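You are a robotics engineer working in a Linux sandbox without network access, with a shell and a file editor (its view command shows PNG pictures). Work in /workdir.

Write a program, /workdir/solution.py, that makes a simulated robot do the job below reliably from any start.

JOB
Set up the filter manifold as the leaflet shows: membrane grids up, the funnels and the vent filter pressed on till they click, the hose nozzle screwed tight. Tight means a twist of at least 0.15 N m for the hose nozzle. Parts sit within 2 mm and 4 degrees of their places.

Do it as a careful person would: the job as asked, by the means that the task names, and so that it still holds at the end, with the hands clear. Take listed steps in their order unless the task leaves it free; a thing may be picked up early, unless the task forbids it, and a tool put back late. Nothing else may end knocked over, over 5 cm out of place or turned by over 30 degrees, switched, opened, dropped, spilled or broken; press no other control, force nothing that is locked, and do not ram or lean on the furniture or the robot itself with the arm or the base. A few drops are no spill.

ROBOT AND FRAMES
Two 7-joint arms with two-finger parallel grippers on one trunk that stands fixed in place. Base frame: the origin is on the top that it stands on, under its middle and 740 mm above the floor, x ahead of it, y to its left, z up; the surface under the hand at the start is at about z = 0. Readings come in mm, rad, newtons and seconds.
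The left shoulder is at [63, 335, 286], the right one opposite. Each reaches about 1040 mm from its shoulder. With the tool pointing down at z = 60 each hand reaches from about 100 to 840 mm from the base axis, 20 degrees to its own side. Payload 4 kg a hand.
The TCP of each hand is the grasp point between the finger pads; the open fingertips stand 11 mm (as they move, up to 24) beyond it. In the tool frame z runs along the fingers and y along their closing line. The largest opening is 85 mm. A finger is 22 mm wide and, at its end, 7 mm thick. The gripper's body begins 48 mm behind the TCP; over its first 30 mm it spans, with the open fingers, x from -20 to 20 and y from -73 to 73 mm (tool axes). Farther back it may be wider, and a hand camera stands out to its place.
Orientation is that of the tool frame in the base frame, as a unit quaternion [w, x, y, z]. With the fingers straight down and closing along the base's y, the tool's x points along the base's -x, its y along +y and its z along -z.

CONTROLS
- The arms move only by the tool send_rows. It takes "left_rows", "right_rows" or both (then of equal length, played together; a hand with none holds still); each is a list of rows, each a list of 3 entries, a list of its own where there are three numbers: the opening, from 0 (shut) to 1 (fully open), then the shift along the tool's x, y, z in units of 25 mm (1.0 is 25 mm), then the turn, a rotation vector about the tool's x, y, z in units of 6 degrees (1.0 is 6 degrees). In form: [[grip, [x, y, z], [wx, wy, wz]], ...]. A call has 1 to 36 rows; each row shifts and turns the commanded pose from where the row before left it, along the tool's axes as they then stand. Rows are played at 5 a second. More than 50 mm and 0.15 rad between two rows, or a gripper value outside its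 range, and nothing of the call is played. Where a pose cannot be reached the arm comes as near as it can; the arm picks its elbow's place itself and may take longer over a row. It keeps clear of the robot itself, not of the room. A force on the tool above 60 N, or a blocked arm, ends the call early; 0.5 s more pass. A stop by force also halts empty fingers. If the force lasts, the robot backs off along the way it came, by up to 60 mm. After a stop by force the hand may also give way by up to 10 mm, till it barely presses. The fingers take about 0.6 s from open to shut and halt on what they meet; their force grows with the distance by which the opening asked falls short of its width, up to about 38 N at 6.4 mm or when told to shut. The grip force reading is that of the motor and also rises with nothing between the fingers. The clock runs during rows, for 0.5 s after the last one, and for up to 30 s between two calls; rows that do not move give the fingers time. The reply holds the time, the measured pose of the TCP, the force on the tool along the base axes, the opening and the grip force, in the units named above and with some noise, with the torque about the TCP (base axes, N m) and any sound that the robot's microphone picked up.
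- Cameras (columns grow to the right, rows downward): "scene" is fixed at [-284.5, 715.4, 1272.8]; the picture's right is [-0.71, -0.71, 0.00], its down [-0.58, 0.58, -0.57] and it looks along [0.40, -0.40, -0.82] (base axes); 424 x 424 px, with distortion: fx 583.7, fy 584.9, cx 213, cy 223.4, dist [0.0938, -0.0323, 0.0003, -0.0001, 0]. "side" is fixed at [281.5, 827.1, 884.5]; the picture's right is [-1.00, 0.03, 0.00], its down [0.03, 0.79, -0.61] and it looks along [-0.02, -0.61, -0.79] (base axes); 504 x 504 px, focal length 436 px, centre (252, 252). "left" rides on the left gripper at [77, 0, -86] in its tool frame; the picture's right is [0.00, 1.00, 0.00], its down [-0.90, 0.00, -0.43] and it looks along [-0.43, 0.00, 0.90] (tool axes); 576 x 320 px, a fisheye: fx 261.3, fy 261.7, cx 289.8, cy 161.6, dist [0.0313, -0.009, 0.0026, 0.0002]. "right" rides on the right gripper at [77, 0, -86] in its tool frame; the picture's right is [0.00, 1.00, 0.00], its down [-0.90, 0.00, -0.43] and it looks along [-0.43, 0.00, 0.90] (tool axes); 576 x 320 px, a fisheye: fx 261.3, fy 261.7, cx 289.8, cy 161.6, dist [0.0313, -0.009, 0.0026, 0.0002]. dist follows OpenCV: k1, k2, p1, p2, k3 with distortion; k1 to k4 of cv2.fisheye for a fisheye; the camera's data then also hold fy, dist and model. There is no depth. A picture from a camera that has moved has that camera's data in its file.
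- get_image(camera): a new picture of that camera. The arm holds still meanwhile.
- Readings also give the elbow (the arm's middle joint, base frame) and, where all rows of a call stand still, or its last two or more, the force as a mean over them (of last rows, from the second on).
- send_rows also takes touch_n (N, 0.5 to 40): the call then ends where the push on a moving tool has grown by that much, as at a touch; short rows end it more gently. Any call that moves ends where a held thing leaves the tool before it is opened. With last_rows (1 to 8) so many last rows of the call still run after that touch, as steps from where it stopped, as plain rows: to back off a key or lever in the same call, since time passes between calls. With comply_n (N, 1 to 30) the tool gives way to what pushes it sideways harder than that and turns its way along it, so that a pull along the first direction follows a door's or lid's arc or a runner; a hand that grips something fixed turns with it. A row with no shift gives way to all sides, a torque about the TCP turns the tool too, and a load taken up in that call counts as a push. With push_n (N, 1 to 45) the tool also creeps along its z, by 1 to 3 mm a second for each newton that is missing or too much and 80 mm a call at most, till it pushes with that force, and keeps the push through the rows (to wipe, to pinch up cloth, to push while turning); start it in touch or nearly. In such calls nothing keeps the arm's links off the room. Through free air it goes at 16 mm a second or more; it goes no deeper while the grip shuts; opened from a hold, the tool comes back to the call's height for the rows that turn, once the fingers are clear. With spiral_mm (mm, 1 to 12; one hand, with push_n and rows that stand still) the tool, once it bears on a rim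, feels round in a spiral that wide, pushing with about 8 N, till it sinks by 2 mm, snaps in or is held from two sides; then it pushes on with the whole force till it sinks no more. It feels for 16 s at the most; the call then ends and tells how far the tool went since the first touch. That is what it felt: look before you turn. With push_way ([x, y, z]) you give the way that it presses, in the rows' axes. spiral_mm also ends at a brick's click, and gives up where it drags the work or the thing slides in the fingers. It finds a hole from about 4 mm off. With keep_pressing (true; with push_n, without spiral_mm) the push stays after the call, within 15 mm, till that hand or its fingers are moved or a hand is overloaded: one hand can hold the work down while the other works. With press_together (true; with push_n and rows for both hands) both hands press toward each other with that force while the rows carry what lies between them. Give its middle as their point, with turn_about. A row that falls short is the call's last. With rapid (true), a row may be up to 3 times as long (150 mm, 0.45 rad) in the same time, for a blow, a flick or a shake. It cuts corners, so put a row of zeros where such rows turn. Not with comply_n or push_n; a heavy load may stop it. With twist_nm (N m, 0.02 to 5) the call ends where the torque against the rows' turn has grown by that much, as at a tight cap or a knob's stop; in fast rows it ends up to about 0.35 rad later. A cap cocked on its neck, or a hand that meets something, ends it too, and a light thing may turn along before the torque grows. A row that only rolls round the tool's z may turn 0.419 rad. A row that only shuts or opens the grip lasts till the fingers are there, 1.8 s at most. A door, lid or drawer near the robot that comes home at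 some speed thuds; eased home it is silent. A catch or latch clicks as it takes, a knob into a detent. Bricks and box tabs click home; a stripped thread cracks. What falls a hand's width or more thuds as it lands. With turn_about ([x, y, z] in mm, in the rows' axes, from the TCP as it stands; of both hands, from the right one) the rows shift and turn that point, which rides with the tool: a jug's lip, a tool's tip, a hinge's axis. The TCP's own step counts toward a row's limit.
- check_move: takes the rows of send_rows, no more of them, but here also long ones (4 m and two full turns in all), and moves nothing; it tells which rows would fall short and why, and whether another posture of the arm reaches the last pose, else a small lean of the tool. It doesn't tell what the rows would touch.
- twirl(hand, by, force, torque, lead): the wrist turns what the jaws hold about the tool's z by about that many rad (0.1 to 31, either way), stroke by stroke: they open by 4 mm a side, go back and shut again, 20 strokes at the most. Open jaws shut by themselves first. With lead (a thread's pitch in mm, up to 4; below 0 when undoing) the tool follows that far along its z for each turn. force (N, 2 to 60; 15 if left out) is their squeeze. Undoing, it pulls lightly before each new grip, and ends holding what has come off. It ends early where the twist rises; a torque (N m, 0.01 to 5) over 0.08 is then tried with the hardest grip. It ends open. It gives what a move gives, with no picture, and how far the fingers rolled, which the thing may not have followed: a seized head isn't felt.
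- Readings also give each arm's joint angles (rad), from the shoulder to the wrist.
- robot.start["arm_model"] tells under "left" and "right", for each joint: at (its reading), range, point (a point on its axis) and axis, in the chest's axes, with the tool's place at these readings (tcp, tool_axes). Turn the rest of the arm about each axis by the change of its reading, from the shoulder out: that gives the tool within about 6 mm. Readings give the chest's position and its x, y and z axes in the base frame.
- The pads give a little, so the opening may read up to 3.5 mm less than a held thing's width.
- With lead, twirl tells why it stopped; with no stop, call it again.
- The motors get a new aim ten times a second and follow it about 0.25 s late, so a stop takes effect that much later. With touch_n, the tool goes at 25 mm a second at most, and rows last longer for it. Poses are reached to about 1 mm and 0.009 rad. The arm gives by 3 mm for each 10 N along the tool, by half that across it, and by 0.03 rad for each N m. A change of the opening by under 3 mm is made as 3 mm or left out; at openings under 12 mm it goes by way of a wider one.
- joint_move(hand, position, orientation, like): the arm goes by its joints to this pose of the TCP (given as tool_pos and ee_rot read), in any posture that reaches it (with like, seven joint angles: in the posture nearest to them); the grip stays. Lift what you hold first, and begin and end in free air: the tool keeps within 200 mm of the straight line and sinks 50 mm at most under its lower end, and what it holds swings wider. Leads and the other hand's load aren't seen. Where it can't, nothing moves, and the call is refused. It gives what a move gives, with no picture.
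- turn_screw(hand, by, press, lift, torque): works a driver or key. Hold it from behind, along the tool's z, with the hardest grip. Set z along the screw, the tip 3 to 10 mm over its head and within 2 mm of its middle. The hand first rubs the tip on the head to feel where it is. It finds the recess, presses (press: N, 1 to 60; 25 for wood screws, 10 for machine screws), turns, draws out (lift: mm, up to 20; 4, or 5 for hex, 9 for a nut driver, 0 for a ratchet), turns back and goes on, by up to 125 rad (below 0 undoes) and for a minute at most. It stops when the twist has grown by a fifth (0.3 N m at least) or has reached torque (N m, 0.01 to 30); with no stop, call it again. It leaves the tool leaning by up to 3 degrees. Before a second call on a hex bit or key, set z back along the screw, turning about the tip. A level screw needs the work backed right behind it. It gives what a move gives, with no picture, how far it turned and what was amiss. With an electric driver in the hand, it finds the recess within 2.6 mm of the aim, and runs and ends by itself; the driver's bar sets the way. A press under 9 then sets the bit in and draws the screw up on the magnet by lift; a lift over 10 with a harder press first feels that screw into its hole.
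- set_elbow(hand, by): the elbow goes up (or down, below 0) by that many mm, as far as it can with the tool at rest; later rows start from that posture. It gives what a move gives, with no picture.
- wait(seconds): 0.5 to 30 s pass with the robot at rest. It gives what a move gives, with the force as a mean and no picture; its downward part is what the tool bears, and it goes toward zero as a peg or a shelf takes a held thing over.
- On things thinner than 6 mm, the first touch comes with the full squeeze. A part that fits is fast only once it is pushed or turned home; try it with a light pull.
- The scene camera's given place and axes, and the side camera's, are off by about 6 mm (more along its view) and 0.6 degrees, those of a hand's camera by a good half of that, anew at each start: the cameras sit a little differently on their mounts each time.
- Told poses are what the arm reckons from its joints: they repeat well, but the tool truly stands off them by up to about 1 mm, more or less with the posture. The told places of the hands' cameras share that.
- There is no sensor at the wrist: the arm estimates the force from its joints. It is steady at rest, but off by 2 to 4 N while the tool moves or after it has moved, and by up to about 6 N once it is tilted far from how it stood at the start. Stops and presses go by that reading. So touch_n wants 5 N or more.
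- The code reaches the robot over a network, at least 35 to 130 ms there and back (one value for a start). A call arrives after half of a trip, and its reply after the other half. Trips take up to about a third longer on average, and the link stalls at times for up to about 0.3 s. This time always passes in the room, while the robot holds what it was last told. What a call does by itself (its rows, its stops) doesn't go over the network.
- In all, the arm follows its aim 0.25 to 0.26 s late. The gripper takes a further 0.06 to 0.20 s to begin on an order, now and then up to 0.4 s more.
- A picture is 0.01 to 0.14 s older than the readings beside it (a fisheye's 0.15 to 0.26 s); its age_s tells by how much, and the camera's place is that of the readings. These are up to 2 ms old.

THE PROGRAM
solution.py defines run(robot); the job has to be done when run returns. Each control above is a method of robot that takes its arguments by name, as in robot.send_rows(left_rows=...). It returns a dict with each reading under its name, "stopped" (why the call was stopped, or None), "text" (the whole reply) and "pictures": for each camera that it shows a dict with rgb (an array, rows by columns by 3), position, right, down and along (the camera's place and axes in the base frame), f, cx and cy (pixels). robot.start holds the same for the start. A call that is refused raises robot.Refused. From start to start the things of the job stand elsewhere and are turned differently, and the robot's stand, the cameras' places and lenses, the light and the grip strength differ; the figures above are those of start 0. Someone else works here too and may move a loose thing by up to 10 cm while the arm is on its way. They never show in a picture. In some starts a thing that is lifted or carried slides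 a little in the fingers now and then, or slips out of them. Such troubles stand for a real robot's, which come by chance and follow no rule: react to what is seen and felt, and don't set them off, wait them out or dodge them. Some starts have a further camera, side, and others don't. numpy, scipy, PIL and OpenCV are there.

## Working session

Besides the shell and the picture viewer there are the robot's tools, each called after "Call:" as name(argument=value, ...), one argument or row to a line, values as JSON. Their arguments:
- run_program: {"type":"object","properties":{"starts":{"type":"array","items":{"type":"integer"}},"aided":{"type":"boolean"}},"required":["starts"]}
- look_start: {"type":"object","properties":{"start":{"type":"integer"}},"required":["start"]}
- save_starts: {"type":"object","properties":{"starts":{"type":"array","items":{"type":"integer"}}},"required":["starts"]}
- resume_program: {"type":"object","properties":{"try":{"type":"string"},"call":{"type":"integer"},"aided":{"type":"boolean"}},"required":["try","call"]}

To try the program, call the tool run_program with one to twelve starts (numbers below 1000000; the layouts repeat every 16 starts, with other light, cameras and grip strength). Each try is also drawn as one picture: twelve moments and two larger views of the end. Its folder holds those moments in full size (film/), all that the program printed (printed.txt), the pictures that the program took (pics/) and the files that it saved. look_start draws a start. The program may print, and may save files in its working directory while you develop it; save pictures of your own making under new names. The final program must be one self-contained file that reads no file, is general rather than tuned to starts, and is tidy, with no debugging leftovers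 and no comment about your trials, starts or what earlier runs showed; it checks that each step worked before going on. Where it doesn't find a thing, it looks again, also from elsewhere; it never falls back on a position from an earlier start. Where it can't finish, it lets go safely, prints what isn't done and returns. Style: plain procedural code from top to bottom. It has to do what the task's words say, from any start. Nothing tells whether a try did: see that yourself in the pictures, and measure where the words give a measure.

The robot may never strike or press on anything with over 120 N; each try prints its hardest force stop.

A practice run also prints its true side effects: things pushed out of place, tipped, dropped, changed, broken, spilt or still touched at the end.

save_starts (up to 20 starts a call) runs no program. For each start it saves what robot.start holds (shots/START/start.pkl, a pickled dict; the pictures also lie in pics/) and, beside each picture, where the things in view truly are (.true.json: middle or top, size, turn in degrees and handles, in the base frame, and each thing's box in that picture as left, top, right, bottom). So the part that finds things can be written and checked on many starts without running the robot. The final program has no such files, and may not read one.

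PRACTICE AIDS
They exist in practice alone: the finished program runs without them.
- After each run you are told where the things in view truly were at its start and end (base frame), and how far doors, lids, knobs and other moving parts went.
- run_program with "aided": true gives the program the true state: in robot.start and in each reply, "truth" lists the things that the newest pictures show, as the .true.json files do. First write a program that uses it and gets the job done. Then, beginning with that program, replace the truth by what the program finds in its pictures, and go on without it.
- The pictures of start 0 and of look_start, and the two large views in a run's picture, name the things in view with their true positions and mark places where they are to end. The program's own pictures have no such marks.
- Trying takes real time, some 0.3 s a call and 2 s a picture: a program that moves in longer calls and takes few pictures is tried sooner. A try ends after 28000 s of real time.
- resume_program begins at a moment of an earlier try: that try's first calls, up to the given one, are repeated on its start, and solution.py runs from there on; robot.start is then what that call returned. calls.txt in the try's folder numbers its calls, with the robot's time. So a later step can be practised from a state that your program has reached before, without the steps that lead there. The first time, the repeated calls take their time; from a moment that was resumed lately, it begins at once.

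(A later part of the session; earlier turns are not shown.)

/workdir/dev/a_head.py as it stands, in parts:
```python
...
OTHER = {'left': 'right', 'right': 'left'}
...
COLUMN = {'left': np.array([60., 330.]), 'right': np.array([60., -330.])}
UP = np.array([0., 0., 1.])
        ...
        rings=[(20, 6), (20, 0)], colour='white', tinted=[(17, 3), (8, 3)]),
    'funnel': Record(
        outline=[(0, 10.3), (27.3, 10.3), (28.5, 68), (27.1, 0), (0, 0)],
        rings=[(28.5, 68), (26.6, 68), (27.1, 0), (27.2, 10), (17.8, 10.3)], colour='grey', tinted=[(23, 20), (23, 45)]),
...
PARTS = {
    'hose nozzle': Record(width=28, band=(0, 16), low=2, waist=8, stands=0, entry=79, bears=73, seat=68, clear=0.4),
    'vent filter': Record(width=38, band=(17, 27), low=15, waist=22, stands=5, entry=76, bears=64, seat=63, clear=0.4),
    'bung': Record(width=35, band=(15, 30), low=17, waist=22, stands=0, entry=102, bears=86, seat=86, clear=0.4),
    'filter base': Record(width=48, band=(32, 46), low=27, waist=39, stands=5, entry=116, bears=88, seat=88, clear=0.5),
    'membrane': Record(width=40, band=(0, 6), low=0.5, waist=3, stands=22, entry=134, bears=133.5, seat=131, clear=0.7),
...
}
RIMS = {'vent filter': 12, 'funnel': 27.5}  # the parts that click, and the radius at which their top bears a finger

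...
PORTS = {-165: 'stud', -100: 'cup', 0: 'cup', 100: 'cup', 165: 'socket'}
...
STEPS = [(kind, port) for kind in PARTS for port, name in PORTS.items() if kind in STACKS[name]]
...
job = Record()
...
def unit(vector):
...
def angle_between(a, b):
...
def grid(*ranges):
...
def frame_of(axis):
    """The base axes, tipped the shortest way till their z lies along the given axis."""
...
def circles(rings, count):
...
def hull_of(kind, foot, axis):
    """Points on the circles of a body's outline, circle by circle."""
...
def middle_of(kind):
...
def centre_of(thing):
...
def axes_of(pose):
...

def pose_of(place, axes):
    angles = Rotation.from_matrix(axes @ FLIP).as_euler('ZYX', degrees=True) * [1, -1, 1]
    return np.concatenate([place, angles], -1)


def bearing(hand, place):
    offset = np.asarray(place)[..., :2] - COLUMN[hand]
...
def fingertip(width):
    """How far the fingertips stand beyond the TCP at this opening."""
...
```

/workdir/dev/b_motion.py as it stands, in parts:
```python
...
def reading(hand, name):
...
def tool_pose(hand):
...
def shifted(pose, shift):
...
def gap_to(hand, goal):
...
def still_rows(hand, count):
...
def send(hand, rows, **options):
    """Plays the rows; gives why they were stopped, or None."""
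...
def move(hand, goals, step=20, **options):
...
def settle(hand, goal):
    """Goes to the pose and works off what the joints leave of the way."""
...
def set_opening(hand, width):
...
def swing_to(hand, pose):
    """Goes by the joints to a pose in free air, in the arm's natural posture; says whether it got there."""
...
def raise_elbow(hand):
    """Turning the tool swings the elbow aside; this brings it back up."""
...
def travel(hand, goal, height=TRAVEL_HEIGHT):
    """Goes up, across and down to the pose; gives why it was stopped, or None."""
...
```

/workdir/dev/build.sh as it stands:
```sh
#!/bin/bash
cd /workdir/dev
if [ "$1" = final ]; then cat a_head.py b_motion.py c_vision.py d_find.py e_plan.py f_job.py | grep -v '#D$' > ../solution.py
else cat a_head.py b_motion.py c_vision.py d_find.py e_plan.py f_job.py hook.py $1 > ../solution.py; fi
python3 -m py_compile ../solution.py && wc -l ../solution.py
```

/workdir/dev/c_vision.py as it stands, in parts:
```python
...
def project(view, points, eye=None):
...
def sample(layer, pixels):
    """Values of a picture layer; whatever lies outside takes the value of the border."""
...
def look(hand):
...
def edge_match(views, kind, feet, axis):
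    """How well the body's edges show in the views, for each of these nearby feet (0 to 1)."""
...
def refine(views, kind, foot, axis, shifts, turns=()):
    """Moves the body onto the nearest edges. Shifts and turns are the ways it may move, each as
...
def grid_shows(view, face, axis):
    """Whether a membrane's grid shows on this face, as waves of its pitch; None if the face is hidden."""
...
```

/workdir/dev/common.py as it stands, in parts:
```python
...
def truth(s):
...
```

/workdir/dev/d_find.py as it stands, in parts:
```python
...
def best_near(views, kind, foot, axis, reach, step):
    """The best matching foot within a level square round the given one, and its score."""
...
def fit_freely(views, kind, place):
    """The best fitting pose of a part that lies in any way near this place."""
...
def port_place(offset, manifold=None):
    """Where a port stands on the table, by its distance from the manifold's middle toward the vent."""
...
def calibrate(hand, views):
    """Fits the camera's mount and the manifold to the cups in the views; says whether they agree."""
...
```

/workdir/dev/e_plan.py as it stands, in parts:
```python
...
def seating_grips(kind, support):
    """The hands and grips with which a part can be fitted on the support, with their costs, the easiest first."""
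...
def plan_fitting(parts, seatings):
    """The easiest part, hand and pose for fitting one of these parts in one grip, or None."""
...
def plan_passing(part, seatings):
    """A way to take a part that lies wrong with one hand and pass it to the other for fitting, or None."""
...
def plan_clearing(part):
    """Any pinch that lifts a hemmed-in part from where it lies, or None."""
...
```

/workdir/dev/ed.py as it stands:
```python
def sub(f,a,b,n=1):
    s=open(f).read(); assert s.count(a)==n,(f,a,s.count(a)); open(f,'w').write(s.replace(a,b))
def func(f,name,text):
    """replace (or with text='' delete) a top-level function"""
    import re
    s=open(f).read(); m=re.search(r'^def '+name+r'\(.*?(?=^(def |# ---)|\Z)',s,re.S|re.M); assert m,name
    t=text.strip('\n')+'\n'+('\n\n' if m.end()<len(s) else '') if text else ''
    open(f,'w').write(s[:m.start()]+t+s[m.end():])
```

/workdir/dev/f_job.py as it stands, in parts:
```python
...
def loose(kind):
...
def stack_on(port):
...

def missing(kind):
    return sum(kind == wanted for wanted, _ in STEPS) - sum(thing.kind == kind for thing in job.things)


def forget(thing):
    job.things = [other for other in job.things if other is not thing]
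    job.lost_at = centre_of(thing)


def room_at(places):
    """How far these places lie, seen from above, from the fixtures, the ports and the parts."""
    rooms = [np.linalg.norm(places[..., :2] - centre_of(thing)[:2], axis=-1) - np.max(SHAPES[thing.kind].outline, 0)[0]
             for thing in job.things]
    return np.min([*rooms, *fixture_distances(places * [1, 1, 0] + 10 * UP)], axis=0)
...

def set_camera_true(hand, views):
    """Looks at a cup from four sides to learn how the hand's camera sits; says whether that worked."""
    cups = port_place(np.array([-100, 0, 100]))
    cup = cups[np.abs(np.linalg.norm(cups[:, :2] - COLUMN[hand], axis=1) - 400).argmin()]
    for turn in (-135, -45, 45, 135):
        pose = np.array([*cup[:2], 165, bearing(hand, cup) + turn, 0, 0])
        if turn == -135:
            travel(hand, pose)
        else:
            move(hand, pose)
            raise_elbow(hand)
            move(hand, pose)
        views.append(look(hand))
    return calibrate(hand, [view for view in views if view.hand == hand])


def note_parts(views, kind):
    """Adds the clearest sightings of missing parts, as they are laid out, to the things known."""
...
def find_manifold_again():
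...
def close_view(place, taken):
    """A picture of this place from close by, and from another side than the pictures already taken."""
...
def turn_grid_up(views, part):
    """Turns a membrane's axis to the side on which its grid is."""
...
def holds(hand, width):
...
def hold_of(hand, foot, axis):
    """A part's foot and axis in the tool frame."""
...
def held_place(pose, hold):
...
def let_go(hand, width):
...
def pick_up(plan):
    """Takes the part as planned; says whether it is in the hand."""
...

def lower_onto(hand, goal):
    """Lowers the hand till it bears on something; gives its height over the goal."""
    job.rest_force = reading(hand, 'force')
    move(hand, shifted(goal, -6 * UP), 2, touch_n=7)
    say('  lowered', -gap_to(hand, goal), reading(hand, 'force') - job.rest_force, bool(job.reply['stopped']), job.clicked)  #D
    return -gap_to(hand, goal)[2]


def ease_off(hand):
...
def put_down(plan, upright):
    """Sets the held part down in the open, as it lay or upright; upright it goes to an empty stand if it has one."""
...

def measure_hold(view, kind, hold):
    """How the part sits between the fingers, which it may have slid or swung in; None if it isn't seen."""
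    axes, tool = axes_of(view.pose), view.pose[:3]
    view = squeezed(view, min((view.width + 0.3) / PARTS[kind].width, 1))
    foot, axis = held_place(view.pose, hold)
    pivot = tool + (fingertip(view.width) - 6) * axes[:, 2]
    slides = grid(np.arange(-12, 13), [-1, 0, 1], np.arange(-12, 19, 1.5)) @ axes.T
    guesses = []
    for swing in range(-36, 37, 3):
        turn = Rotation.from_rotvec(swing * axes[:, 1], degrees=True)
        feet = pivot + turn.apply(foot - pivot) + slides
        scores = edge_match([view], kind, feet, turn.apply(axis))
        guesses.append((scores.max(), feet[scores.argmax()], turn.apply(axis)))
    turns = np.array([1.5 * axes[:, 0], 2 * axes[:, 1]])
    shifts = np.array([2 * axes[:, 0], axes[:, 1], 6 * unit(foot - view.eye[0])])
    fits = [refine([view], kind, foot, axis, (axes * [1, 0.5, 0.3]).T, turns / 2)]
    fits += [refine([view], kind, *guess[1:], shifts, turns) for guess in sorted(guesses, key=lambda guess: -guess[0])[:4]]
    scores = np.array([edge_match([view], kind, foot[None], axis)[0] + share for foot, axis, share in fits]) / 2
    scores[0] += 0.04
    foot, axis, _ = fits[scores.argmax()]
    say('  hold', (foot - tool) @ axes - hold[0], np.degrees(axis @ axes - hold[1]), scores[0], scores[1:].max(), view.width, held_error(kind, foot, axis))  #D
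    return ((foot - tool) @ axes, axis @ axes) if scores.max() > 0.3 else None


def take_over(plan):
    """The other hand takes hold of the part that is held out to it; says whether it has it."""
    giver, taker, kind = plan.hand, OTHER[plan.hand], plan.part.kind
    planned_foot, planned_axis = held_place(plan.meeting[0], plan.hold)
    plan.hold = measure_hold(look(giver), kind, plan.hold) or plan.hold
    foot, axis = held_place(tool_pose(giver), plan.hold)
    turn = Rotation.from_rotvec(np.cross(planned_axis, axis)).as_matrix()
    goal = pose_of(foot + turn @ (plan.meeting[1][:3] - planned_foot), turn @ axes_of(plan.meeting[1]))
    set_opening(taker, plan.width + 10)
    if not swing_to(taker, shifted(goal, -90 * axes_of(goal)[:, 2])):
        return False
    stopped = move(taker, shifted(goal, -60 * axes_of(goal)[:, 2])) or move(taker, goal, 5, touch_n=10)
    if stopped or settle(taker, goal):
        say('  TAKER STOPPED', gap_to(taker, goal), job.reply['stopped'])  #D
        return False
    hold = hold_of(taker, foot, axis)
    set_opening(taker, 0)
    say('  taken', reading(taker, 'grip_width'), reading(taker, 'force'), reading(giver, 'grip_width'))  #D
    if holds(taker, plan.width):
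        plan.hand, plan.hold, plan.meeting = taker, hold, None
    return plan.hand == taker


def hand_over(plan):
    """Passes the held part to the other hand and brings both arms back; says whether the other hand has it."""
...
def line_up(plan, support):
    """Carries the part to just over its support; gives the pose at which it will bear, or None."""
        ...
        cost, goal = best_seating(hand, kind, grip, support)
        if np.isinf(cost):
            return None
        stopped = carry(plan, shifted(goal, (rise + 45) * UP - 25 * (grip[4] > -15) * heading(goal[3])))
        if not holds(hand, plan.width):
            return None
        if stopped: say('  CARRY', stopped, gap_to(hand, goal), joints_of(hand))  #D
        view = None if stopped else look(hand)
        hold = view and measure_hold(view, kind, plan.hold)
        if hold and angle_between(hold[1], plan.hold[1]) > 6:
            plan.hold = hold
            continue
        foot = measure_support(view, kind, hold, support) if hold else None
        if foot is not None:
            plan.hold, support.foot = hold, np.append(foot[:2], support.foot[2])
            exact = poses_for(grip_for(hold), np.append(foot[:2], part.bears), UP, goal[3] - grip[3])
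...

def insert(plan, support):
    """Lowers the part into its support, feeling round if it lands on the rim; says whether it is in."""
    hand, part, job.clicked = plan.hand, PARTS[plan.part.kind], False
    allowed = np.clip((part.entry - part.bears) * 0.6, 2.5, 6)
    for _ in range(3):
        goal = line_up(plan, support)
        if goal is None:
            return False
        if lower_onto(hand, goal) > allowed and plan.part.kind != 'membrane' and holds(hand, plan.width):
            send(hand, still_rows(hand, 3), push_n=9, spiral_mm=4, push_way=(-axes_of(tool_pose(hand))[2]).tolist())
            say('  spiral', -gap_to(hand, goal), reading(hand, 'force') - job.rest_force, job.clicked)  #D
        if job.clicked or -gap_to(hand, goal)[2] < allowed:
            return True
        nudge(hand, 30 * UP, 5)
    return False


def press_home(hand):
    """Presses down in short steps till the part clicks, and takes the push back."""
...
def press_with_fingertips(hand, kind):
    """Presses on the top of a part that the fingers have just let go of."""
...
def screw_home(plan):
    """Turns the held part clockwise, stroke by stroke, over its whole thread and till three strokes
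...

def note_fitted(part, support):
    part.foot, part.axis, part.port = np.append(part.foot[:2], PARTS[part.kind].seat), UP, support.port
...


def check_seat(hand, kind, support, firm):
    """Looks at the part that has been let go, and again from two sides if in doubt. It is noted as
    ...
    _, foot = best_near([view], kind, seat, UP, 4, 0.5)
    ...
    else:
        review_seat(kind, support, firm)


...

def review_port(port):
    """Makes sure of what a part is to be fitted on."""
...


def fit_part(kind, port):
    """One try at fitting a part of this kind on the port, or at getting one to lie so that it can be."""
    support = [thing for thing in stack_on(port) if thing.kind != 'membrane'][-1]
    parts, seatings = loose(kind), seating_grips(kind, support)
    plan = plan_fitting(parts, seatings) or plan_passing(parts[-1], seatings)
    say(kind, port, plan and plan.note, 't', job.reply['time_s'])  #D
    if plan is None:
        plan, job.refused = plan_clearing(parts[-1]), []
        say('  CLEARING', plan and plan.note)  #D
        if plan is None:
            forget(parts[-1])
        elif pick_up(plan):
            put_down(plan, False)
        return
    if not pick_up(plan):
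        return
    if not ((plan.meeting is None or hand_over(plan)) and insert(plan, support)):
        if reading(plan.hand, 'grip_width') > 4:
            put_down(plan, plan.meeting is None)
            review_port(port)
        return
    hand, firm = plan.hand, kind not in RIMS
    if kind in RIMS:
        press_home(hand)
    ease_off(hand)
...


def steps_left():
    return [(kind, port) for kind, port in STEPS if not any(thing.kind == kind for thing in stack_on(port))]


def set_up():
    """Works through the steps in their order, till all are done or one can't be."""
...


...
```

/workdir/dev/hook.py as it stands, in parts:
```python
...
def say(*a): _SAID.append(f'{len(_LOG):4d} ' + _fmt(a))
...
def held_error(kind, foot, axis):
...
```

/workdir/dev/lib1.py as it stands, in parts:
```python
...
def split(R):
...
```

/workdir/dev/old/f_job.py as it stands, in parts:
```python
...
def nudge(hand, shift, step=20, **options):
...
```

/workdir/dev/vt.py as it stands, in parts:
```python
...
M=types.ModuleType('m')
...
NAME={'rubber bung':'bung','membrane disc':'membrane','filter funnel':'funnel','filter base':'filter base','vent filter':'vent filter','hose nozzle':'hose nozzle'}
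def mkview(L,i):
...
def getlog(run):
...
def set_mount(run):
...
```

```bash
cd /workdir/dev && cat > /tmp/e3.py <<'EOF'
from ed import *
f='a_head.py'
sub(f,"""    'funnel': Record(
        outline""","""    'covered base': Record(
        outline=[(0, 6), (20, 6), (20, 3), (23.9, 3), (23.9, -11), (0, -11)],
        rings=[(20, 6), (23.8, 3), (23.9, -11)], colour='white', tinted=[(17, 6), (8, 6)]),
    'funnel': Record(
        outline""")
sub(f,"RIMS = {","RESTING = ('bung', 'filter base', 'membrane')  # the parts that neither click nor screw on\nRIMS = {")
func(f,'pose_of','''
def pose_of(place, axes):
    x, y, z = np.moveaxis(axes, -1, 0)
    angles = [np.arctan2(x[..., 1], x[..., 0]), np.arcsin(x[..., 2].clip(-1, 1)), np.arctan2(-y[..., 2], -z[..., 2])]
    return np.concatenate([place, np.degrees(np.stack(angles, -1))], -1)
''')
f='c_vision.py'
func(f,'squeezed','''
def squeezed(view, pose, ratio):
    """The view in which a round body looks as it does when a hand at this pose squashes it to this ratio."""
    tool, axes = pose[:3], axes_of(pose)
    squash = axes * [1, ratio, 1] @ axes.T
    return Record(**{**vars(view), 'eye': (tool + np.linalg.solve(squash, view.eye[0] - tool), squash @ view.eye[1])})
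''')
s=open(f).read().rstrip('\n')+'''


def drain_shows(view, face, axis):
    """Whether this face has the dark hole of a filter base in its middle."""
    hole, ring = (sample(view.rgb[..., 1], project(view, face + circles([(radius, 0)], 12) @ frame_of(axis).T))
                  for radius in (1.5, 9))
    return hole.min() < 0.6 * np.median(ring)
'''
open(f,'w').write(s)
f='f_job.py'
func(f,'set_camera_true','''
def set_camera_true(hand, views):
    """Looks at a cup from four sides to learn how the hand's camera sits; says whether that worked."""
    views, cups = [view for view in views if view.hand == hand], port_place(np.array([-100, 0, 100]))
    cup = cups[np.abs(np.linalg.norm(cups[:, :2] - COLUMN[hand], axis=1) - 400).argmin()]
    for turn in (-135, -45, 45, 135):
        pose = np.array([*cup[:2], 165, bearing(hand, cup) + turn, 0, 0])
        if turn == -135:
            travel(hand, pose)
        else:
            move(hand, pose)
            raise_elbow(hand)
            move(hand, pose)
        views.append(look(hand))
    return calibrate(hand, views)
''')
func(f,'missing','''
def missing(kind):
    return sum(kind == wanted for wanted, _ in STEPS) - sum(thing.kind == kind for thing in job.things)


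def steps_left():
    return [(kind, port) for kind, port in STEPS if not any(thing.kind == kind for thing in stack_on(port))]


def seat_on(port, kind):
    """Where a part's foot belongs on the port."""
    return np.append(stack_on(port)[-1].foot[:2], PARTS[kind].seat)
''')
s=open(f).read(); i=s.rindex('def steps_left'); j=s.index('def set_up'); open(f,'w').write(s[:i]+s[j:])
func(f,'examine','''
def note_seated(views, kind, port):
    """Notes a part as fitted if the views show it resting in its place on the port; says whether they do."""
    seat, looks = seat_on(port, kind), 'covered base' if kind == 'membrane' else kind
    _, foot = best_near(views, looks, seat, UP, 4, 0.5)
    shifts = np.vstack([1.5 * np.eye(3)[:2], 6 * unit(seat - views[0].place)])
    foot, axis, share = refine(views, looks, foot, UP, shifts, 3 * np.eye(3)[:2])
    say('  seat', foot - seat, angle_between(axis, UP), share, held_error(kind, foot, axis))  #D
    sits = share > 0.6 and np.linalg.norm((foot - seat)[:2]) < 4 and abs(foot[2] - seat[2]) < 1.6
    if sits and angle_between(axis, UP) < 3.3 and (kind != 'membrane' or grid_shows(views[0], foot + 6 * axis, axis)):
        job.things.append(Record(kind=kind, foot=np.append(foot[:2], seat[2]), axis=UP, port=port))
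    return stack_on(port)[-1].kind == kind


def note_loose(views, kind, place):
    """Notes a part as loose if the views show it lying near this place."""
    part = fit_freely(views, kind, place)
    say('  examine', kind, place, part.foot, part.axis, part.score, held_error(kind, part.foot, part.axis))  #D
    known = any(np.linalg.norm(centre_of(part) - centre_of(thing)) < 10 for thing in job.things if thing.kind == kind)
    if known or part.score < PARTS[kind].clear:
        return
    if kind == 'membrane':
        if drain_shows(views[0], centre_of(part), part.axis):
            return
        turn_grid_up(views, part)
    lowest = hull_of(kind, part.foot, part.axis)[:, 2].min()
    if lowest < 2.5 and angle_between(UP, np.sign(part.axis[2]) * part.axis) < 6:
        part.foot, part.axis = centre_of(part), np.sign(part.axis[2]) * UP
    if lowest < 2.5:
        part.foot = part.foot - hull_of(kind, part.foot, part.axis)[:, 2].min() * UP
    job.things.append(part)


def examine(kind, place):
    """Looks at a place from two sides, and notes the part of this kind that is there."""
    views = close_view(place, [])
    views += close_view(place, views)
    ready = [port for port in PORTS if [wanted for wanted, at in steps_left() if at == port][:1] == [kind]
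             and kind in RESTING and np.linalg.norm((port_place(port) - place)[:2]) < 20]
    if views and not any(note_seated(views, kind, port) for port in ready):
        note_loose(views, kind, place)
''')
sub(f,"part.foot, part.axis = centre_of(part), np.sign(part.axis[2]) * UP","part.foot, part.axis = centre_of(part), np.sign(part.axis[2]) * UP")
func(f,'lower_onto','''
def lower_onto(hand, goal, touch=7):
    """Lowers the hand till it bears on something; gives its height over the goal."""
    job.rest_force = reading(hand, 'force')
    move(hand, shifted(goal, -6 * UP), 2, touch_n=touch)
    say('  lowered', -gap_to(hand, goal), reading(hand, 'force') - job.rest_force, bool(job.reply['stopped']), job.clicked)  #D
    return -gap_to(hand, goal)[2]
''')
func(f,'measure_hold','''
def measure_hold(views, kind, hold):
    """How the part sits in the hand of the first view, where it may have slid or swung; None if it isn't seen."""
    pose, width = views[0].pose, views[0].width
    axes, tool = axes_of(pose), pose[:3]
    views = [squeezed(view, pose, min((width + 0.3) / PARTS[kind].width, 1)) for view in views]
    foot, axis = held_place(pose, hold)
    pivot = tool + (fingertip(width) - 6) * axes[:, 2]
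    slides = grid(np.arange(-12, 13), [-1, 0, 1], np.arange(-12, 19, 1.5)) @ axes.T
    guesses = []
    for swing in range(-36, 37, 3):
        turn = Rotation.from_rotvec(swing * axes[:, 1], degrees=True)
        feet = pivot + turn.apply(foot - pivot) + slides
        scores = edge_match(views, kind, feet, turn.apply(axis))
        guesses.append((scores.max(), feet[scores.argmax()], turn.apply(axis)))
    turns = np.array([1.5 * axes[:, 0], 2 * axes[:, 1]])
    shifts = np.array([2 * axes[:, 0], axes[:, 1], 6 * unit(foot - views[0].eye[0])])
    fits = [refine(views, kind, foot, axis, (axes * [1, 0.5, 0.3]).T, turns / 2)]
    fits += [refine(views, kind, *guess[1:], shifts, turns) for guess in sorted(guesses, key=lambda guess: -guess[0])[:4]]
    scores = np.array([edge_match(views, kind, foot[None], axis)[0] + share for foot, axis, share in fits]) / 2
    scores[0] += 0.04
    foot, axis, _ = fits[scores.argmax()]
    say('  hold', (foot - tool) @ axes - hold[0], np.degrees(axis @ axes - hold[1]), scores[0], scores[1:].max(), width, held_error(kind, foot, axis))  #D
    return ((foot - tool) @ axes, axis @ axes) if scores.max() > 0.3 else None
''')
func(f,'take_over','''
def take_over(plan):
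    """The other hand takes hold of the part that is held out to it; says whether it has it."""
    giver, taker, (giving, taking) = plan.hand, OTHER[plan.hand], plan.meeting
    back = -axes_of(taking)[:, 2]
    set_opening(taker, plan.width + 10)
    if not swing_to(taker, shifted(taking, 90 * back)) or move(taker, shifted(taking, 50 * back)):
        return False
    planned_foot, planned_axis = held_place(giving, plan.hold)
    plan.hold = measure_hold([look(giver), look(taker)], plan.part.kind, plan.hold) or plan.hold
    foot, axis = held_place(tool_pose(giver), plan.hold)
    turn = Rotation.from_rotvec(np.cross(planned_axis, axis)).as_matrix()
    goal = pose_of(foot + turn @ (taking[:3] - planned_foot), turn @ axes_of(taking))
    if move(taker, [shifted(goal, 45 * turn @ back), goal], 5, touch_n=10) or settle(taker, goal):
        say('  TAKER STOPPED', gap_to(taker, goal), job.reply['stopped'])  #D
        return False
    hold = hold_of(taker, foot, axis)
    set_opening(taker, 0)
    say('  taken', reading(taker, 'grip_width'), reading(taker, 'force'), reading(giver, 'grip_width'))  #D
    if holds(taker, plan.width):
        plan.hand, plan.hold, plan.meeting = taker, hold, None
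    return plan.hand == taker
''')
sub(f,"hold = view and measure_hold(view, kind, plan.hold)","hold = view and measure_hold([view], kind, plan.hold)")
func(f,'insert','''
def insert(plan, support):
    """Lowers the part into its support, feeling round if it lands on the rim; says whether it is in."""
    hand, part, job.clicked = plan.hand, PARTS[plan.part.kind], False
    allowed = np.clip((part.entry - part.bears) * 0.6, 2.5, 6)
    for _ in range(3):
        goal = line_up(plan, support)
        if goal is None:
            return False
        on_rim = all(lower_onto(hand, goal, touch) > allowed for touch in (7, 12))
        if on_rim and plan.part.kind != 'membrane' and holds(hand, plan.width) and not job.clicked:
            send(hand, still_rows(hand, 3), push_n=9, spiral_mm=4, push_way=(-axes_of(tool_pose(hand))[2]).tolist())
            say('  spiral', -gap_to(hand, goal), reading(hand, 'force') - job.rest_force, job.clicked)  #D
        if job.clicked or -gap_to(hand, goal)[2] < allowed and holds(hand, plan.width):
            return True
        nudge(hand, 30 * UP, 5)
    return False
''')
for n in ('sits_on','note_fitted','check_seat','review_seat'): func(f,n,'')
func(f,'review_port','''
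def finish(plan, port):
    """Makes the inserted part fast and lets go. It is noted as fitted by its click, its twist or its looks."""
    hand, kind = plan.hand, plan.part.kind
    if kind in RIMS:
        press_home(hand)
    ease_off(hand)
    tight = kind == 'hose nozzle' and screw_home(plan)
    let_go(hand, plan.width)
    if kind in RIMS and not job.clicked:
        press_with_fingertips(hand, kind)
    job.lost_at = seat_on(port, kind) + middle_of(kind) * UP
    if tight or kind in RIMS and job.clicked:
        job.things.append(Record(kind=kind, foot=seat_on(port, kind), axis=UP, port=port))
    elif not (kind in RESTING and note_seated([look(hand)], kind, port)):
        examine(kind, job.lost_at)


def review_port(port):
    """Makes sure of what a part is to be fitted on."""
    top = stack_on(port)[-1]
    if top.kind in PARTS:
        forget(top)
        examine(top.kind, centre_of(top))
    else:
        find_manifold_again()
''')
func(f,'fit_part','''
def fit_part(kind, port):
    """One try at fitting a part of this kind on the port, or at getting one to lie so that it can be."""
    support = [thing for thing in stack_on(port) if thing.kind != 'membrane'][-1]
    parts = [part for part in loose(kind) if np.linalg.norm((centre_of(part) - support.foot)[:2]) < 40] or loose(kind)
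    seatings = seating_grips(kind, support)
    plan = plan_fitting(parts, seatings) or plan_passing(parts[-1], seatings)
    say(kind, port, plan and plan.note, 't', job.reply['time_s'])  #D
    if plan is None:
        plan, job.refused = plan_clearing(parts[-1]), []
        say('  CLEARING', plan and plan.note)  #D
        if plan is None:
            forget(parts[-1])
        elif pick_up(plan):
            put_down(plan, False)
    elif pick_up(plan):
        ready = plan.meeting is None or hand_over(plan)
        if ready and insert(plan, support):
            finish(plan, port)
        elif reading(plan.hand, 'grip_width') > 4:
            put_down(plan, ready)
            if ready:
                review_port(port)
''')
EOF
PYTHONPATH=. python3 /tmp/e3.py && ./build.sh && cat > t23.py <<'EOF'
from vt import *
rng=np.random.default_rng(0); P=rng.uniform(-80,80,(5,6))*[1,1,1,2,1,2]; print(np.abs(pose_of(P[:,:3],axes_of(P))-P).max(), pose_of(P[0,:3],axes_of(P[0]))-P[0])
out=[]
M.say=lambda *a: out.append(a)
for run in sys.argv[1:]:
  for d in sorted(glob.glob(f'/workdir/runs/{run}*')):
    run=d.split('/')[-1]; L=getlog(run); set_mount(run)
    V=[]
    for i,l in enumerate(L):
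        if l[0]=='get_image':
            V.append(i)
            if len(V)==6: break
    V=[mkview(L,i) for i in V]
    job.things=[Record(kind=kind, foot=port_place(port), axis=UP, port=port) for port, kind in PORTS.items()]
    out.clear()
    for kind in ('bung', 'hose nozzle', 'vent filter', 'membrane', 'filter base', 'funnel'): note_parts(V,kind)
    T=truth(int(run.split('start')[1])%16)
    s=[]
    for k in PARTS:
        e=[min(np.linalg.norm(np.array(t['centre'][:2])-p.foot[:2]) for t in T if NAME.get(t['name'])==k) for p in loose(k)]
        s.append(f"{k[:3]} n{len(e)} s{min([p.score for p in loose(k)],default=0):.2f} e{max(e,default=0):.0f}")
    print(run,' | '.join(s))
EOF
export OMP_NUM_THREADS=1 OPENBLAS_NUM_THREADS=1; python3 t23.py 014 016
```

```text
1586 ../solution.py
2.842170943040401e-14 [ 0.  0.  0. -0.  0.  0.]
014_start33 hos n1 s0.59 e1 | ven n1 s0.68 e1 | bun n3 s0.72 e1 | fil n3 s0.67 e1 | mem n3 s0.96 e2 | fun n3 s0.58 e2
014_start34 hos n1 s0.55 e1 | ven n1 s0.65 e0 | bun n3 s0.78 e2 | fil n3 s0.68 e2 | mem n3 s0.95 e1 | fun n3 s0.42 e2
014_start35 hos n1 s0.60 e1 | ven n1 s0.68 e1 | bun n3 s0.80 e2 | fil n3 s0.71 e2 | mem n3 s0.95 e1 | fun n3 s0.49 e1
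014_start36 hos n1 s0.60 e0 | ven n1 s0.71 e0 | bun n3 s0.80 e1 | fil n3 s0.70 e2 | mem n3 s0.97 e1 | fun n3 s0.54 e3
014_start37 hos n1 s0.53 e2 | ven n1 s0.56 e4 | bun n3 s0.69 e2 | fil n3 s0.67 e2 | mem n3 s0.96 e3 | fun n3 s0.50 e2
014_start38 hos n1 s0.54 e1 | ven n1 s0.62 e2 | bun n3 s0.78 e0 | fil n3 s0.65 e2 | mem n3 s0.96 e1 | fun n3 s0.53 e1
014_start39 hos n1 s0.57 e2 | ven n1 s0.62 e1 | bun n3 s0.78 e2 | fil n3 s0.71 e2 | mem n3 s0.96 e2 | fun n3 s0.52 e1
014_start40 hos n1 s0.54 e1 | ven n1 s0.70 e1 | bun n3 s0.83 e1 | fil n3 s0.73 e1 | mem n3 s0.96 e1 | fun n3 s0.63 e1
016_start42 hos n1 s0.56 e0 | ven n1 s0.64 e1 | bun n3 s0.83 e1 | fil n3 s0.67 e1 | mem n3 s0.96 e1 | fun n3 s0.59 e1
016_start43 hos n1 s0.49 e1 | ven n1 s0.58 e1 | bun n3 s0.78 e2 | fil n3 s0.68 e1 | mem n3 s0.97 e1 | fun n3 s0.49 e1
016_start44 hos n1 s0.61 e0 | ven n1 s0.72 e2 | bun n3 s0.74 e1 | fil n3 s0.66 e2 | mem n3 s0.92 e3 | fun n3 s0.51 e1
016_start45 hos n1 s0.61 e0 | ven n1 s0.58 e1 | bun n3 s0.75 e1 | fil n3 s0.64 e2 | mem n3 s0.97 e1 | fun n3 s0.55 e2
```

```bash
cd /workdir/dev && cat > x_drop.py <<'EOF'

# ---- experiment: drop parts on the way
_send, _line_up = send, line_up
_D = Record(armed=False)
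def screw_home(plan): return True
def line_up(plan, support):
    kind = plan.part.kind
    if _D.left.get(kind, 0) > 0:
        _D.left[kind] -= 1
        _D.armed, _D.kind = True, kind
        _D.phase = _D.rng.choice(['carry', 'carry', 'carry', 'carry', 'near'])
    try: return _line_up(plan, support)
    finally: _D.armed = False
def send(hand, rows, **options):
    names = [f.name for f in _tb.extract_stack()]
    if _D.armed and len(rows) > 2 and (('carry' in names and 'move' not in names) if _D.phase == 'carry' else 'settle' in names):
        _D.armed = False
        k = int(_D.rng.integers(0, len(rows) - 1)); w = min(PARTS[_D.kind].width + 8, 85) / 85
        _send(hand, rows[:k] + [[w, *r[1:]] for r in rows[k:k + 3]] + [[w, [0, 0, 0], [0, 0, 0]]] * 3)
        job.lost_at = reading(hand, 'tool_pos')
        _send(hand, still_rows(hand, 3))
        say('  DROPPED', _D.kind, _D.phase, job.lost_at)
        job.reply['stopped'] = 'the held thing left the tool'
        return job.reply['stopped']
    return _send(hand, rows, **options)
_run0 = _run
def _run(robot):
    _D.rng = np.random.default_rng(int(robot.start['pictures']['left']['rgb'].sum()) % 100000)
    _D.left = {k: 1 for k in PARTS}
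    _run0(robot)
EOF
./build.sh x_drop.py
```

```text
1616 ../solution.py
```

Call:
run_program(
  starts=[48,49,50,51],
  aided=true,
)

```text
start 48: the program ran to its end; ended at 1816 s after 874 calls; force stops 0; side effects: none; picture: runs/017_start48/film.png
truly, at the start (base frame, mm): steel manifold middle [212.0, 106.0, 51.0], turned -93.0 degrees; rubber bung middle [181.0, 366.0, 15.0], turned -91.0 degrees; rubber bung middle [202.0, 434.0, 15.0], turned -68.0 degrees; rubber bung middle [270.0, 481.0, 15.0], turned -84.0 degrees; filter base middle [402.0, 492.0, 28.0], turned -53.0 degrees; filter base middle [441.0, 440.0, 28.0], turned -53.0 degrees; filter base middle [480.0, 388.0, 28.0], turned -53.0 degrees; membrane disc middle [353.0, -172.0, 25.0], turned -91.0 degrees; membrane disc middle [352.0, -237.0, 25.0], turned -91.0 degrees; membrane disc middle [350.0, -302.0, 25.0], turned -91.0 degrees; filter funnel middle [160.0, -166.0, 34.0], turned -100.0 degrees; filter funnel middle [152.0, -256.0, 34.0], turned -108.0 degrees; filter funnel middle [252.0, -345.0, 34.0], turned -59.0 degrees; vent filter middle [254.0, 607.0, 28.0], turned -58.0 degrees; hose nozzle middle [352.0, -100.0, 21.0], turned -120.0 degrees; leaflet middle [529.0, 64.0, 133.0], turned -81.0 degrees
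truly, at the end (base frame, mm): steel manifold middle [212.0, 107.0, 51.0], turned -93.0 degrees; rubber bung middle [181.0, 366.0, 15.0], turned -91.0 degrees; rubber bung middle [326.0, 24.0, 15.0], turned -144.0 degrees; rubber bung middle [208.0, 7.0, 101.0], turned -84.0 degrees; filter base middle [402.0, 492.0, 28.0], turned -53.0 degrees; filter base middle [441.0, 440.0, 28.0], turned -53.0 degrees; filter base middle [480.0, 388.0, 28.0], turned -53.0 degrees; membrane disc middle [353.0, -172.0, 25.0], turned -91.0 degrees; membrane disc middle [352.0, -237.0, 25.0], turned -91.0 degrees; membrane disc middle [350.0, -302.0, 25.0], turned -91.0 degrees; filter funnel middle [160.0, -166.0, 34.0], turned -100.0 degrees; filter funnel middle [152.0, -256.0, 34.0], turned -108.0 degrees; filter funnel middle [252.0, -345.0, 34.0], turned -59.0 degrees; vent filter middle [220.0, 271.0, 86.0], turned 106.0 degrees; hose nozzle middle [205.0, -58.0, 94.0], turned 27.0 degrees; vent block middle [254.0, 607.0, 9.0], turned -58.0 degrees
Not done: the bung on the port at 0 mm from the middle of the manifold.
Not done: the bung on the port at 100 mm from the middle of the manifold.
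Not done: the filter base on the port at -100 mm from the middle of the manifold.
Not done: the filter base on the port at 0 mm from the middle of the manifold.
Not done: the filter base on the port at 100 mm from the middle of the manifold.
Not done: the membrane on the port at -100 mm from the middle of the manifold.
Not done: the membrane on the port at 0 mm from the middle of the manifold.
Not done: the membrane on the port at 100 mm from the middle of the manifold.
Not done: the funnel on the port at -100 mm from the middle of the manifold.
Not done: the funnel on the port at 0 mm from the middle of the manifold.
Not done: the funnel on the port at 100 mm from the middle of the manifold.
calls 875 pics 183 cpu 275

start 49: the program ran to its end; ended at 806 s after 383 calls; force stops 0; side effects: none; picture: runs/017_start49/film.png
truly, at the start (base frame, mm): steel manifold middle [217.0, -86.0, 51.0], turned -86.0 degrees; rubber bung middle [115.0, 148.0, 15.0], turned -57.0 degrees; rubber bung middle [183.0, 218.0, 15.0], turned -80.0 degrees; rubber bung middle [124.0, 226.0, 15.0], turned -93.0 degrees; filter base middle [307.0, 355.0, 28.0], turned -81.0 degrees; filter base middle [317.0, 291.0, 28.0], turned -81.0 degrees; filter base middle [327.0, 227.0, 28.0], turned -81.0 degrees; membrane disc middle [353.0, -373.0, 25.0], turned -105.0 degrees; membrane disc middle [337.0, -436.0, 25.0], turned -105.0 degrees; membrane disc middle [320.0, -498.0, 25.0], turned -105.0 degrees; filter funnel middle [203.0, -366.0, 34.0], turned -76.0 degrees; filter funnel middle [203.0, -451.0, 34.0], turned -92.0 degrees; filter funnel middle [226.0, -558.0, 34.0], turned -76.0 degrees; vent filter middle [225.0, 351.0, 28.0], turned -90.0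 degrees; hose nozzle middle [331.0, -251.0, 21.0], turned -63.0 degrees; leaflet middle [576.0, -45.0, 133.0], turned -80.0 degrees
truly, at the end (base frame, mm): steel manifold middle [217.0, -86.0, 51.0], turned -87.0 degrees; rubber bung middle [179.0, 62.0, 17.0], turned -168.0 degrees; rubber bung middle [223.0, -185.0, 101.0], turned -24.0 degrees; rubber bung middle [217.0, -86.0, 101.0], turned -75.0 degrees; filter base middle [307.0, 355.0, 28.0], turned -81.0 degrees; filter base middle [317.0, 291.0, 28.0], turned -81.0 degrees; filter base middle [327.0, 227.0, 28.0], turned -81.0 degrees; membrane disc middle [353.0, -373.0, 25.0], turned -105.0 degrees; membrane disc middle [337.0, -436.0, 25.0], turned -105.0 degrees; membrane disc middle [320.0, -498.0, 25.0], turned -105.0 degrees; filter funnel middle [203.0, -366.0, 34.0], turned -76.0 degrees; filter funnel middle [203.0, -451.0, 34.0], turned -92.0 degrees; filter funnel middle [226.0, -558.0, 34.0], turned -76.0 degrees; vent filter middle [207.0, 79.0, 86.0], turned 111.0 degrees; hose nozzle middle [227.0, -250.0, 94.0], turned -65.0 degrees; membrane rest middle [337.0, -436.0, 11.0], turned -105.0 degrees
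Not done: the bung on the port at 100 mm from the middle of the manifold.
Not done: the filter base on the port at -100 mm from the middle of the manifold.
Not done: the filter base on the port at 0 mm from the middle of the manifold.
Not done: the filter base on the port at 100 mm from the middle of the manifold.
Not done: the membrane on the port at -100 mm from the middle of the manifold.
Not done: the membrane on the port at 0 mm from the middle of the manifold.
Not done: the membrane on the port at 100 mm from the middle of the manifold.
Not done: the funnel on the port at -100 mm from the middle of the manifold.
Not done: the funnel on the port at 0 mm from the middle of the manifold.
Not done: the funnel on the port at 100 mm from the middle of the manifold.
calls 383 pics 68 cpu 73

start 50: the program ran to its end; ended at 581 s after 252 calls; force stops 0; side effects: none; picture: runs/017_start50/film.png
truly, at the start (base frame, mm): steel manifold middle [250.0, 106.0, 51.0], turned -89.0 degrees; rubber bung middle [110.0, 261.0, 15.0], turned -89.0 degrees; rubber bung middle [145.0, 436.0, 15.0], turned -121.0 degrees; rubber bung middle [301.0, 411.0, 15.0], turned -121.0 degrees; filter base middle [370.0, 516.0, 28.0], turned -75.0 degrees; filter base middle [388.0, 454.0, 28.0], turned -75.0 degrees; filter base middle [405.0, 391.0, 28.0], turned -75.0 degrees; membrane disc middle [398.0, -186.0, 25.0], turned -79.0 degrees; membrane disc middle [410.0, -250.0, 25.0], turned -79.0 degrees; membrane disc middle [423.0, -314.0, 25.0], turned -79.0 degrees; filter funnel middle [146.0, -62.0, 34.0], turned -77.0 degrees; filter funnel middle [115.0, -149.0, 34.0], turned -71.0 degrees; filter funnel middle [214.0, -229.0, 34.0], turned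 -59.0 degrees; vent filter middle [266.0, 566.0, 28.0], turned -66.0 degrees; hose nozzle middle [397.0, -83.0, 21.0], turned -106.0 degrees; drying block middle [388.0, 454.0, 13.0], turned -75.0 degrees
truly, at the end (base frame, mm): steel manifold middle [250.0, 106.0, 51.0], turned -89.0 degrees; rubber bung middle [110.0, 261.0, 15.0], turned -89.0 degrees; rubber bung middle [145.0, 436.0, 15.0], turned -121.0 degrees; rubber bung middle [301.0, 411.0, 15.0], turned -121.0 degrees; filter base middle [370.0, 516.0, 28.0], turned -75.0 degrees; filter base middle [388.0, 454.0, 28.0], turned -75.0 degrees; filter base middle [405.0, 391.0, 28.0], turned -75.0 degrees; membrane disc middle [398.0, -186.0, 25.0], turned -79.0 degrees; membrane disc middle [410.0, -250.0, 25.0], turned -79.0 degrees; membrane disc middle [423.0, -314.0, 25.0], turned -79.0 degrees; filter funnel middle [146.0, -62.0, 34.0], turned -77.0 degrees; filter funnel middle [115.0, -149.0, 34.0], turned -71.0 degrees; filter funnel middle [214.0, -229.0, 34.0], turned -59.0 degrees; vent filter middle [266.0, 566.0, 28.0], turned -66.0 degrees; hose nozzle middle [348.0, -5.0, 14.0], turned 150.0 degrees; vent block middle [266.0, 566.0, 9.0], turned -66.0 degrees
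Not done: the hose nozzle on the port at -165 mm from the middle of the manifold.
Not done: the vent filter on the port at 165 mm from the middle of the manifold.
Not done: the bung on the port at -100 mm from the middle of the manifold.
Not done: the bung on the port at 0 mm from the middle of the manifold.
Not done: the bung on the port at 100 mm from the middle of the manifold.
Not done: the filter base on the port at -100 mm from the middle of the manifold.
Not done: the filter base on the port at 0 mm from the middle of the manifold.
Not done: the filter base on the port at 100 mm from the middle of the manifold.
Not done: the membrane on the port at -100 mm from the middle of the manifold.
Not done: the membrane on the port at 0 mm from the middle of the manifold.
Not done: the membrane on the port at 100 mm from the middle of the manifold.
Not done: the funnel on the port at -100 mm from the middle of the manifold.
Not done: the funnel on the port at 0 mm from the middle of the manifold.
Not done: the funnel on the port at 100 mm from the middle of the manifold.
calls 252 pics 46 cpu 72

start 51: the program ran to its end; ended at 1891 s after 904 calls; force stops 0; side effects: none; picture: runs/017_start51/film.png
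truly, at the start (base frame, mm): steel manifold middle [223.0, -89.0, 51.0], turned -93.0 degrees; rubber bung middle [238.0, 173.0, 15.0], turned -90.0 degrees; rubber bung middle [117.0, 194.0, 15.0], turned -121.0 degrees; rubber bung middle [246.0, 337.0, 15.0], turned -73.0 degrees; filter base middle [344.0, 285.0, 28.0], turned -75.0 degrees; filter base middle [361.0, 223.0, 28.0], turned -75.0 degrees; filter base middle [378.0, 160.0, 28.0], turned -75.0 degrees; membrane disc middle [355.0, -399.0, 25.0], turned -94.0 degrees; membrane disc middle [350.0, -463.0, 25.0], turned -94.0 degrees; membrane disc middle [345.0, -528.0, 25.0], turned -94.0 degrees; filter funnel middle [236.0, -371.0, 34.0], turned -97.0 degrees; filter funnel middle [155.0, -437.0, 34.0], turned -88.0 degrees; filter funnel middle [172.0, -521.0, 34.0], turned -116.0 degrees; vent filter middle [164.0, 271.0, 28.0], turned -119.0 degrees; hose nozzle middle [336.0, -325.0, 21.0], turned -71.0 degrees; membrane rest middle [350.0, -463.0, 11.0], turned -94.0 degrees
truly, at the end (base frame, mm): steel manifold middle [223.0, -89.0, 51.0], turned -93.0 degrees; rubber bung middle [223.0, -89.0, 101.0], turned -120.0 degrees; rubber bung middle [217.0, -188.0, 101.0], turned -60.0 degrees; rubber bung middle [228.0, 11.0, 101.0], turned -101.0 degrees; filter base middle [223.0, -89.0, 111.0], turned 149.0 degrees; filter base middle [217.0, -188.0, 111.0], turned -31.0 degrees; filter base middle [228.0, 10.0, 111.0], turned 67.0 degrees; membrane disc middle [217.0, -189.0, 134.0], turned -34.0 degrees; membrane disc middle [228.0, 10.0, 134.0], turned 60.0 degrees; membrane disc middle [223.0, -89.0, 134.0], turned -95.0 degrees; filter funnel middle [217.0, -188.0, 161.0],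 turned -81.0 degrees; filter funnel middle [223.0, -89.0, 161.0], turned 76.0 degrees; filter funnel middle [228.0, 10.0, 161.0], turned 71.0 degrees; vent filter middle [232.0, 76.0, 86.0], turned 103.0 degrees; hose nozzle middle [214.0, -253.0, 94.0], turned -52.0 degrees; membrane rest middle [350.0, -464.0, 11.0], turned -94.0 degrees
calls 903 pics 136 cpu 217
```

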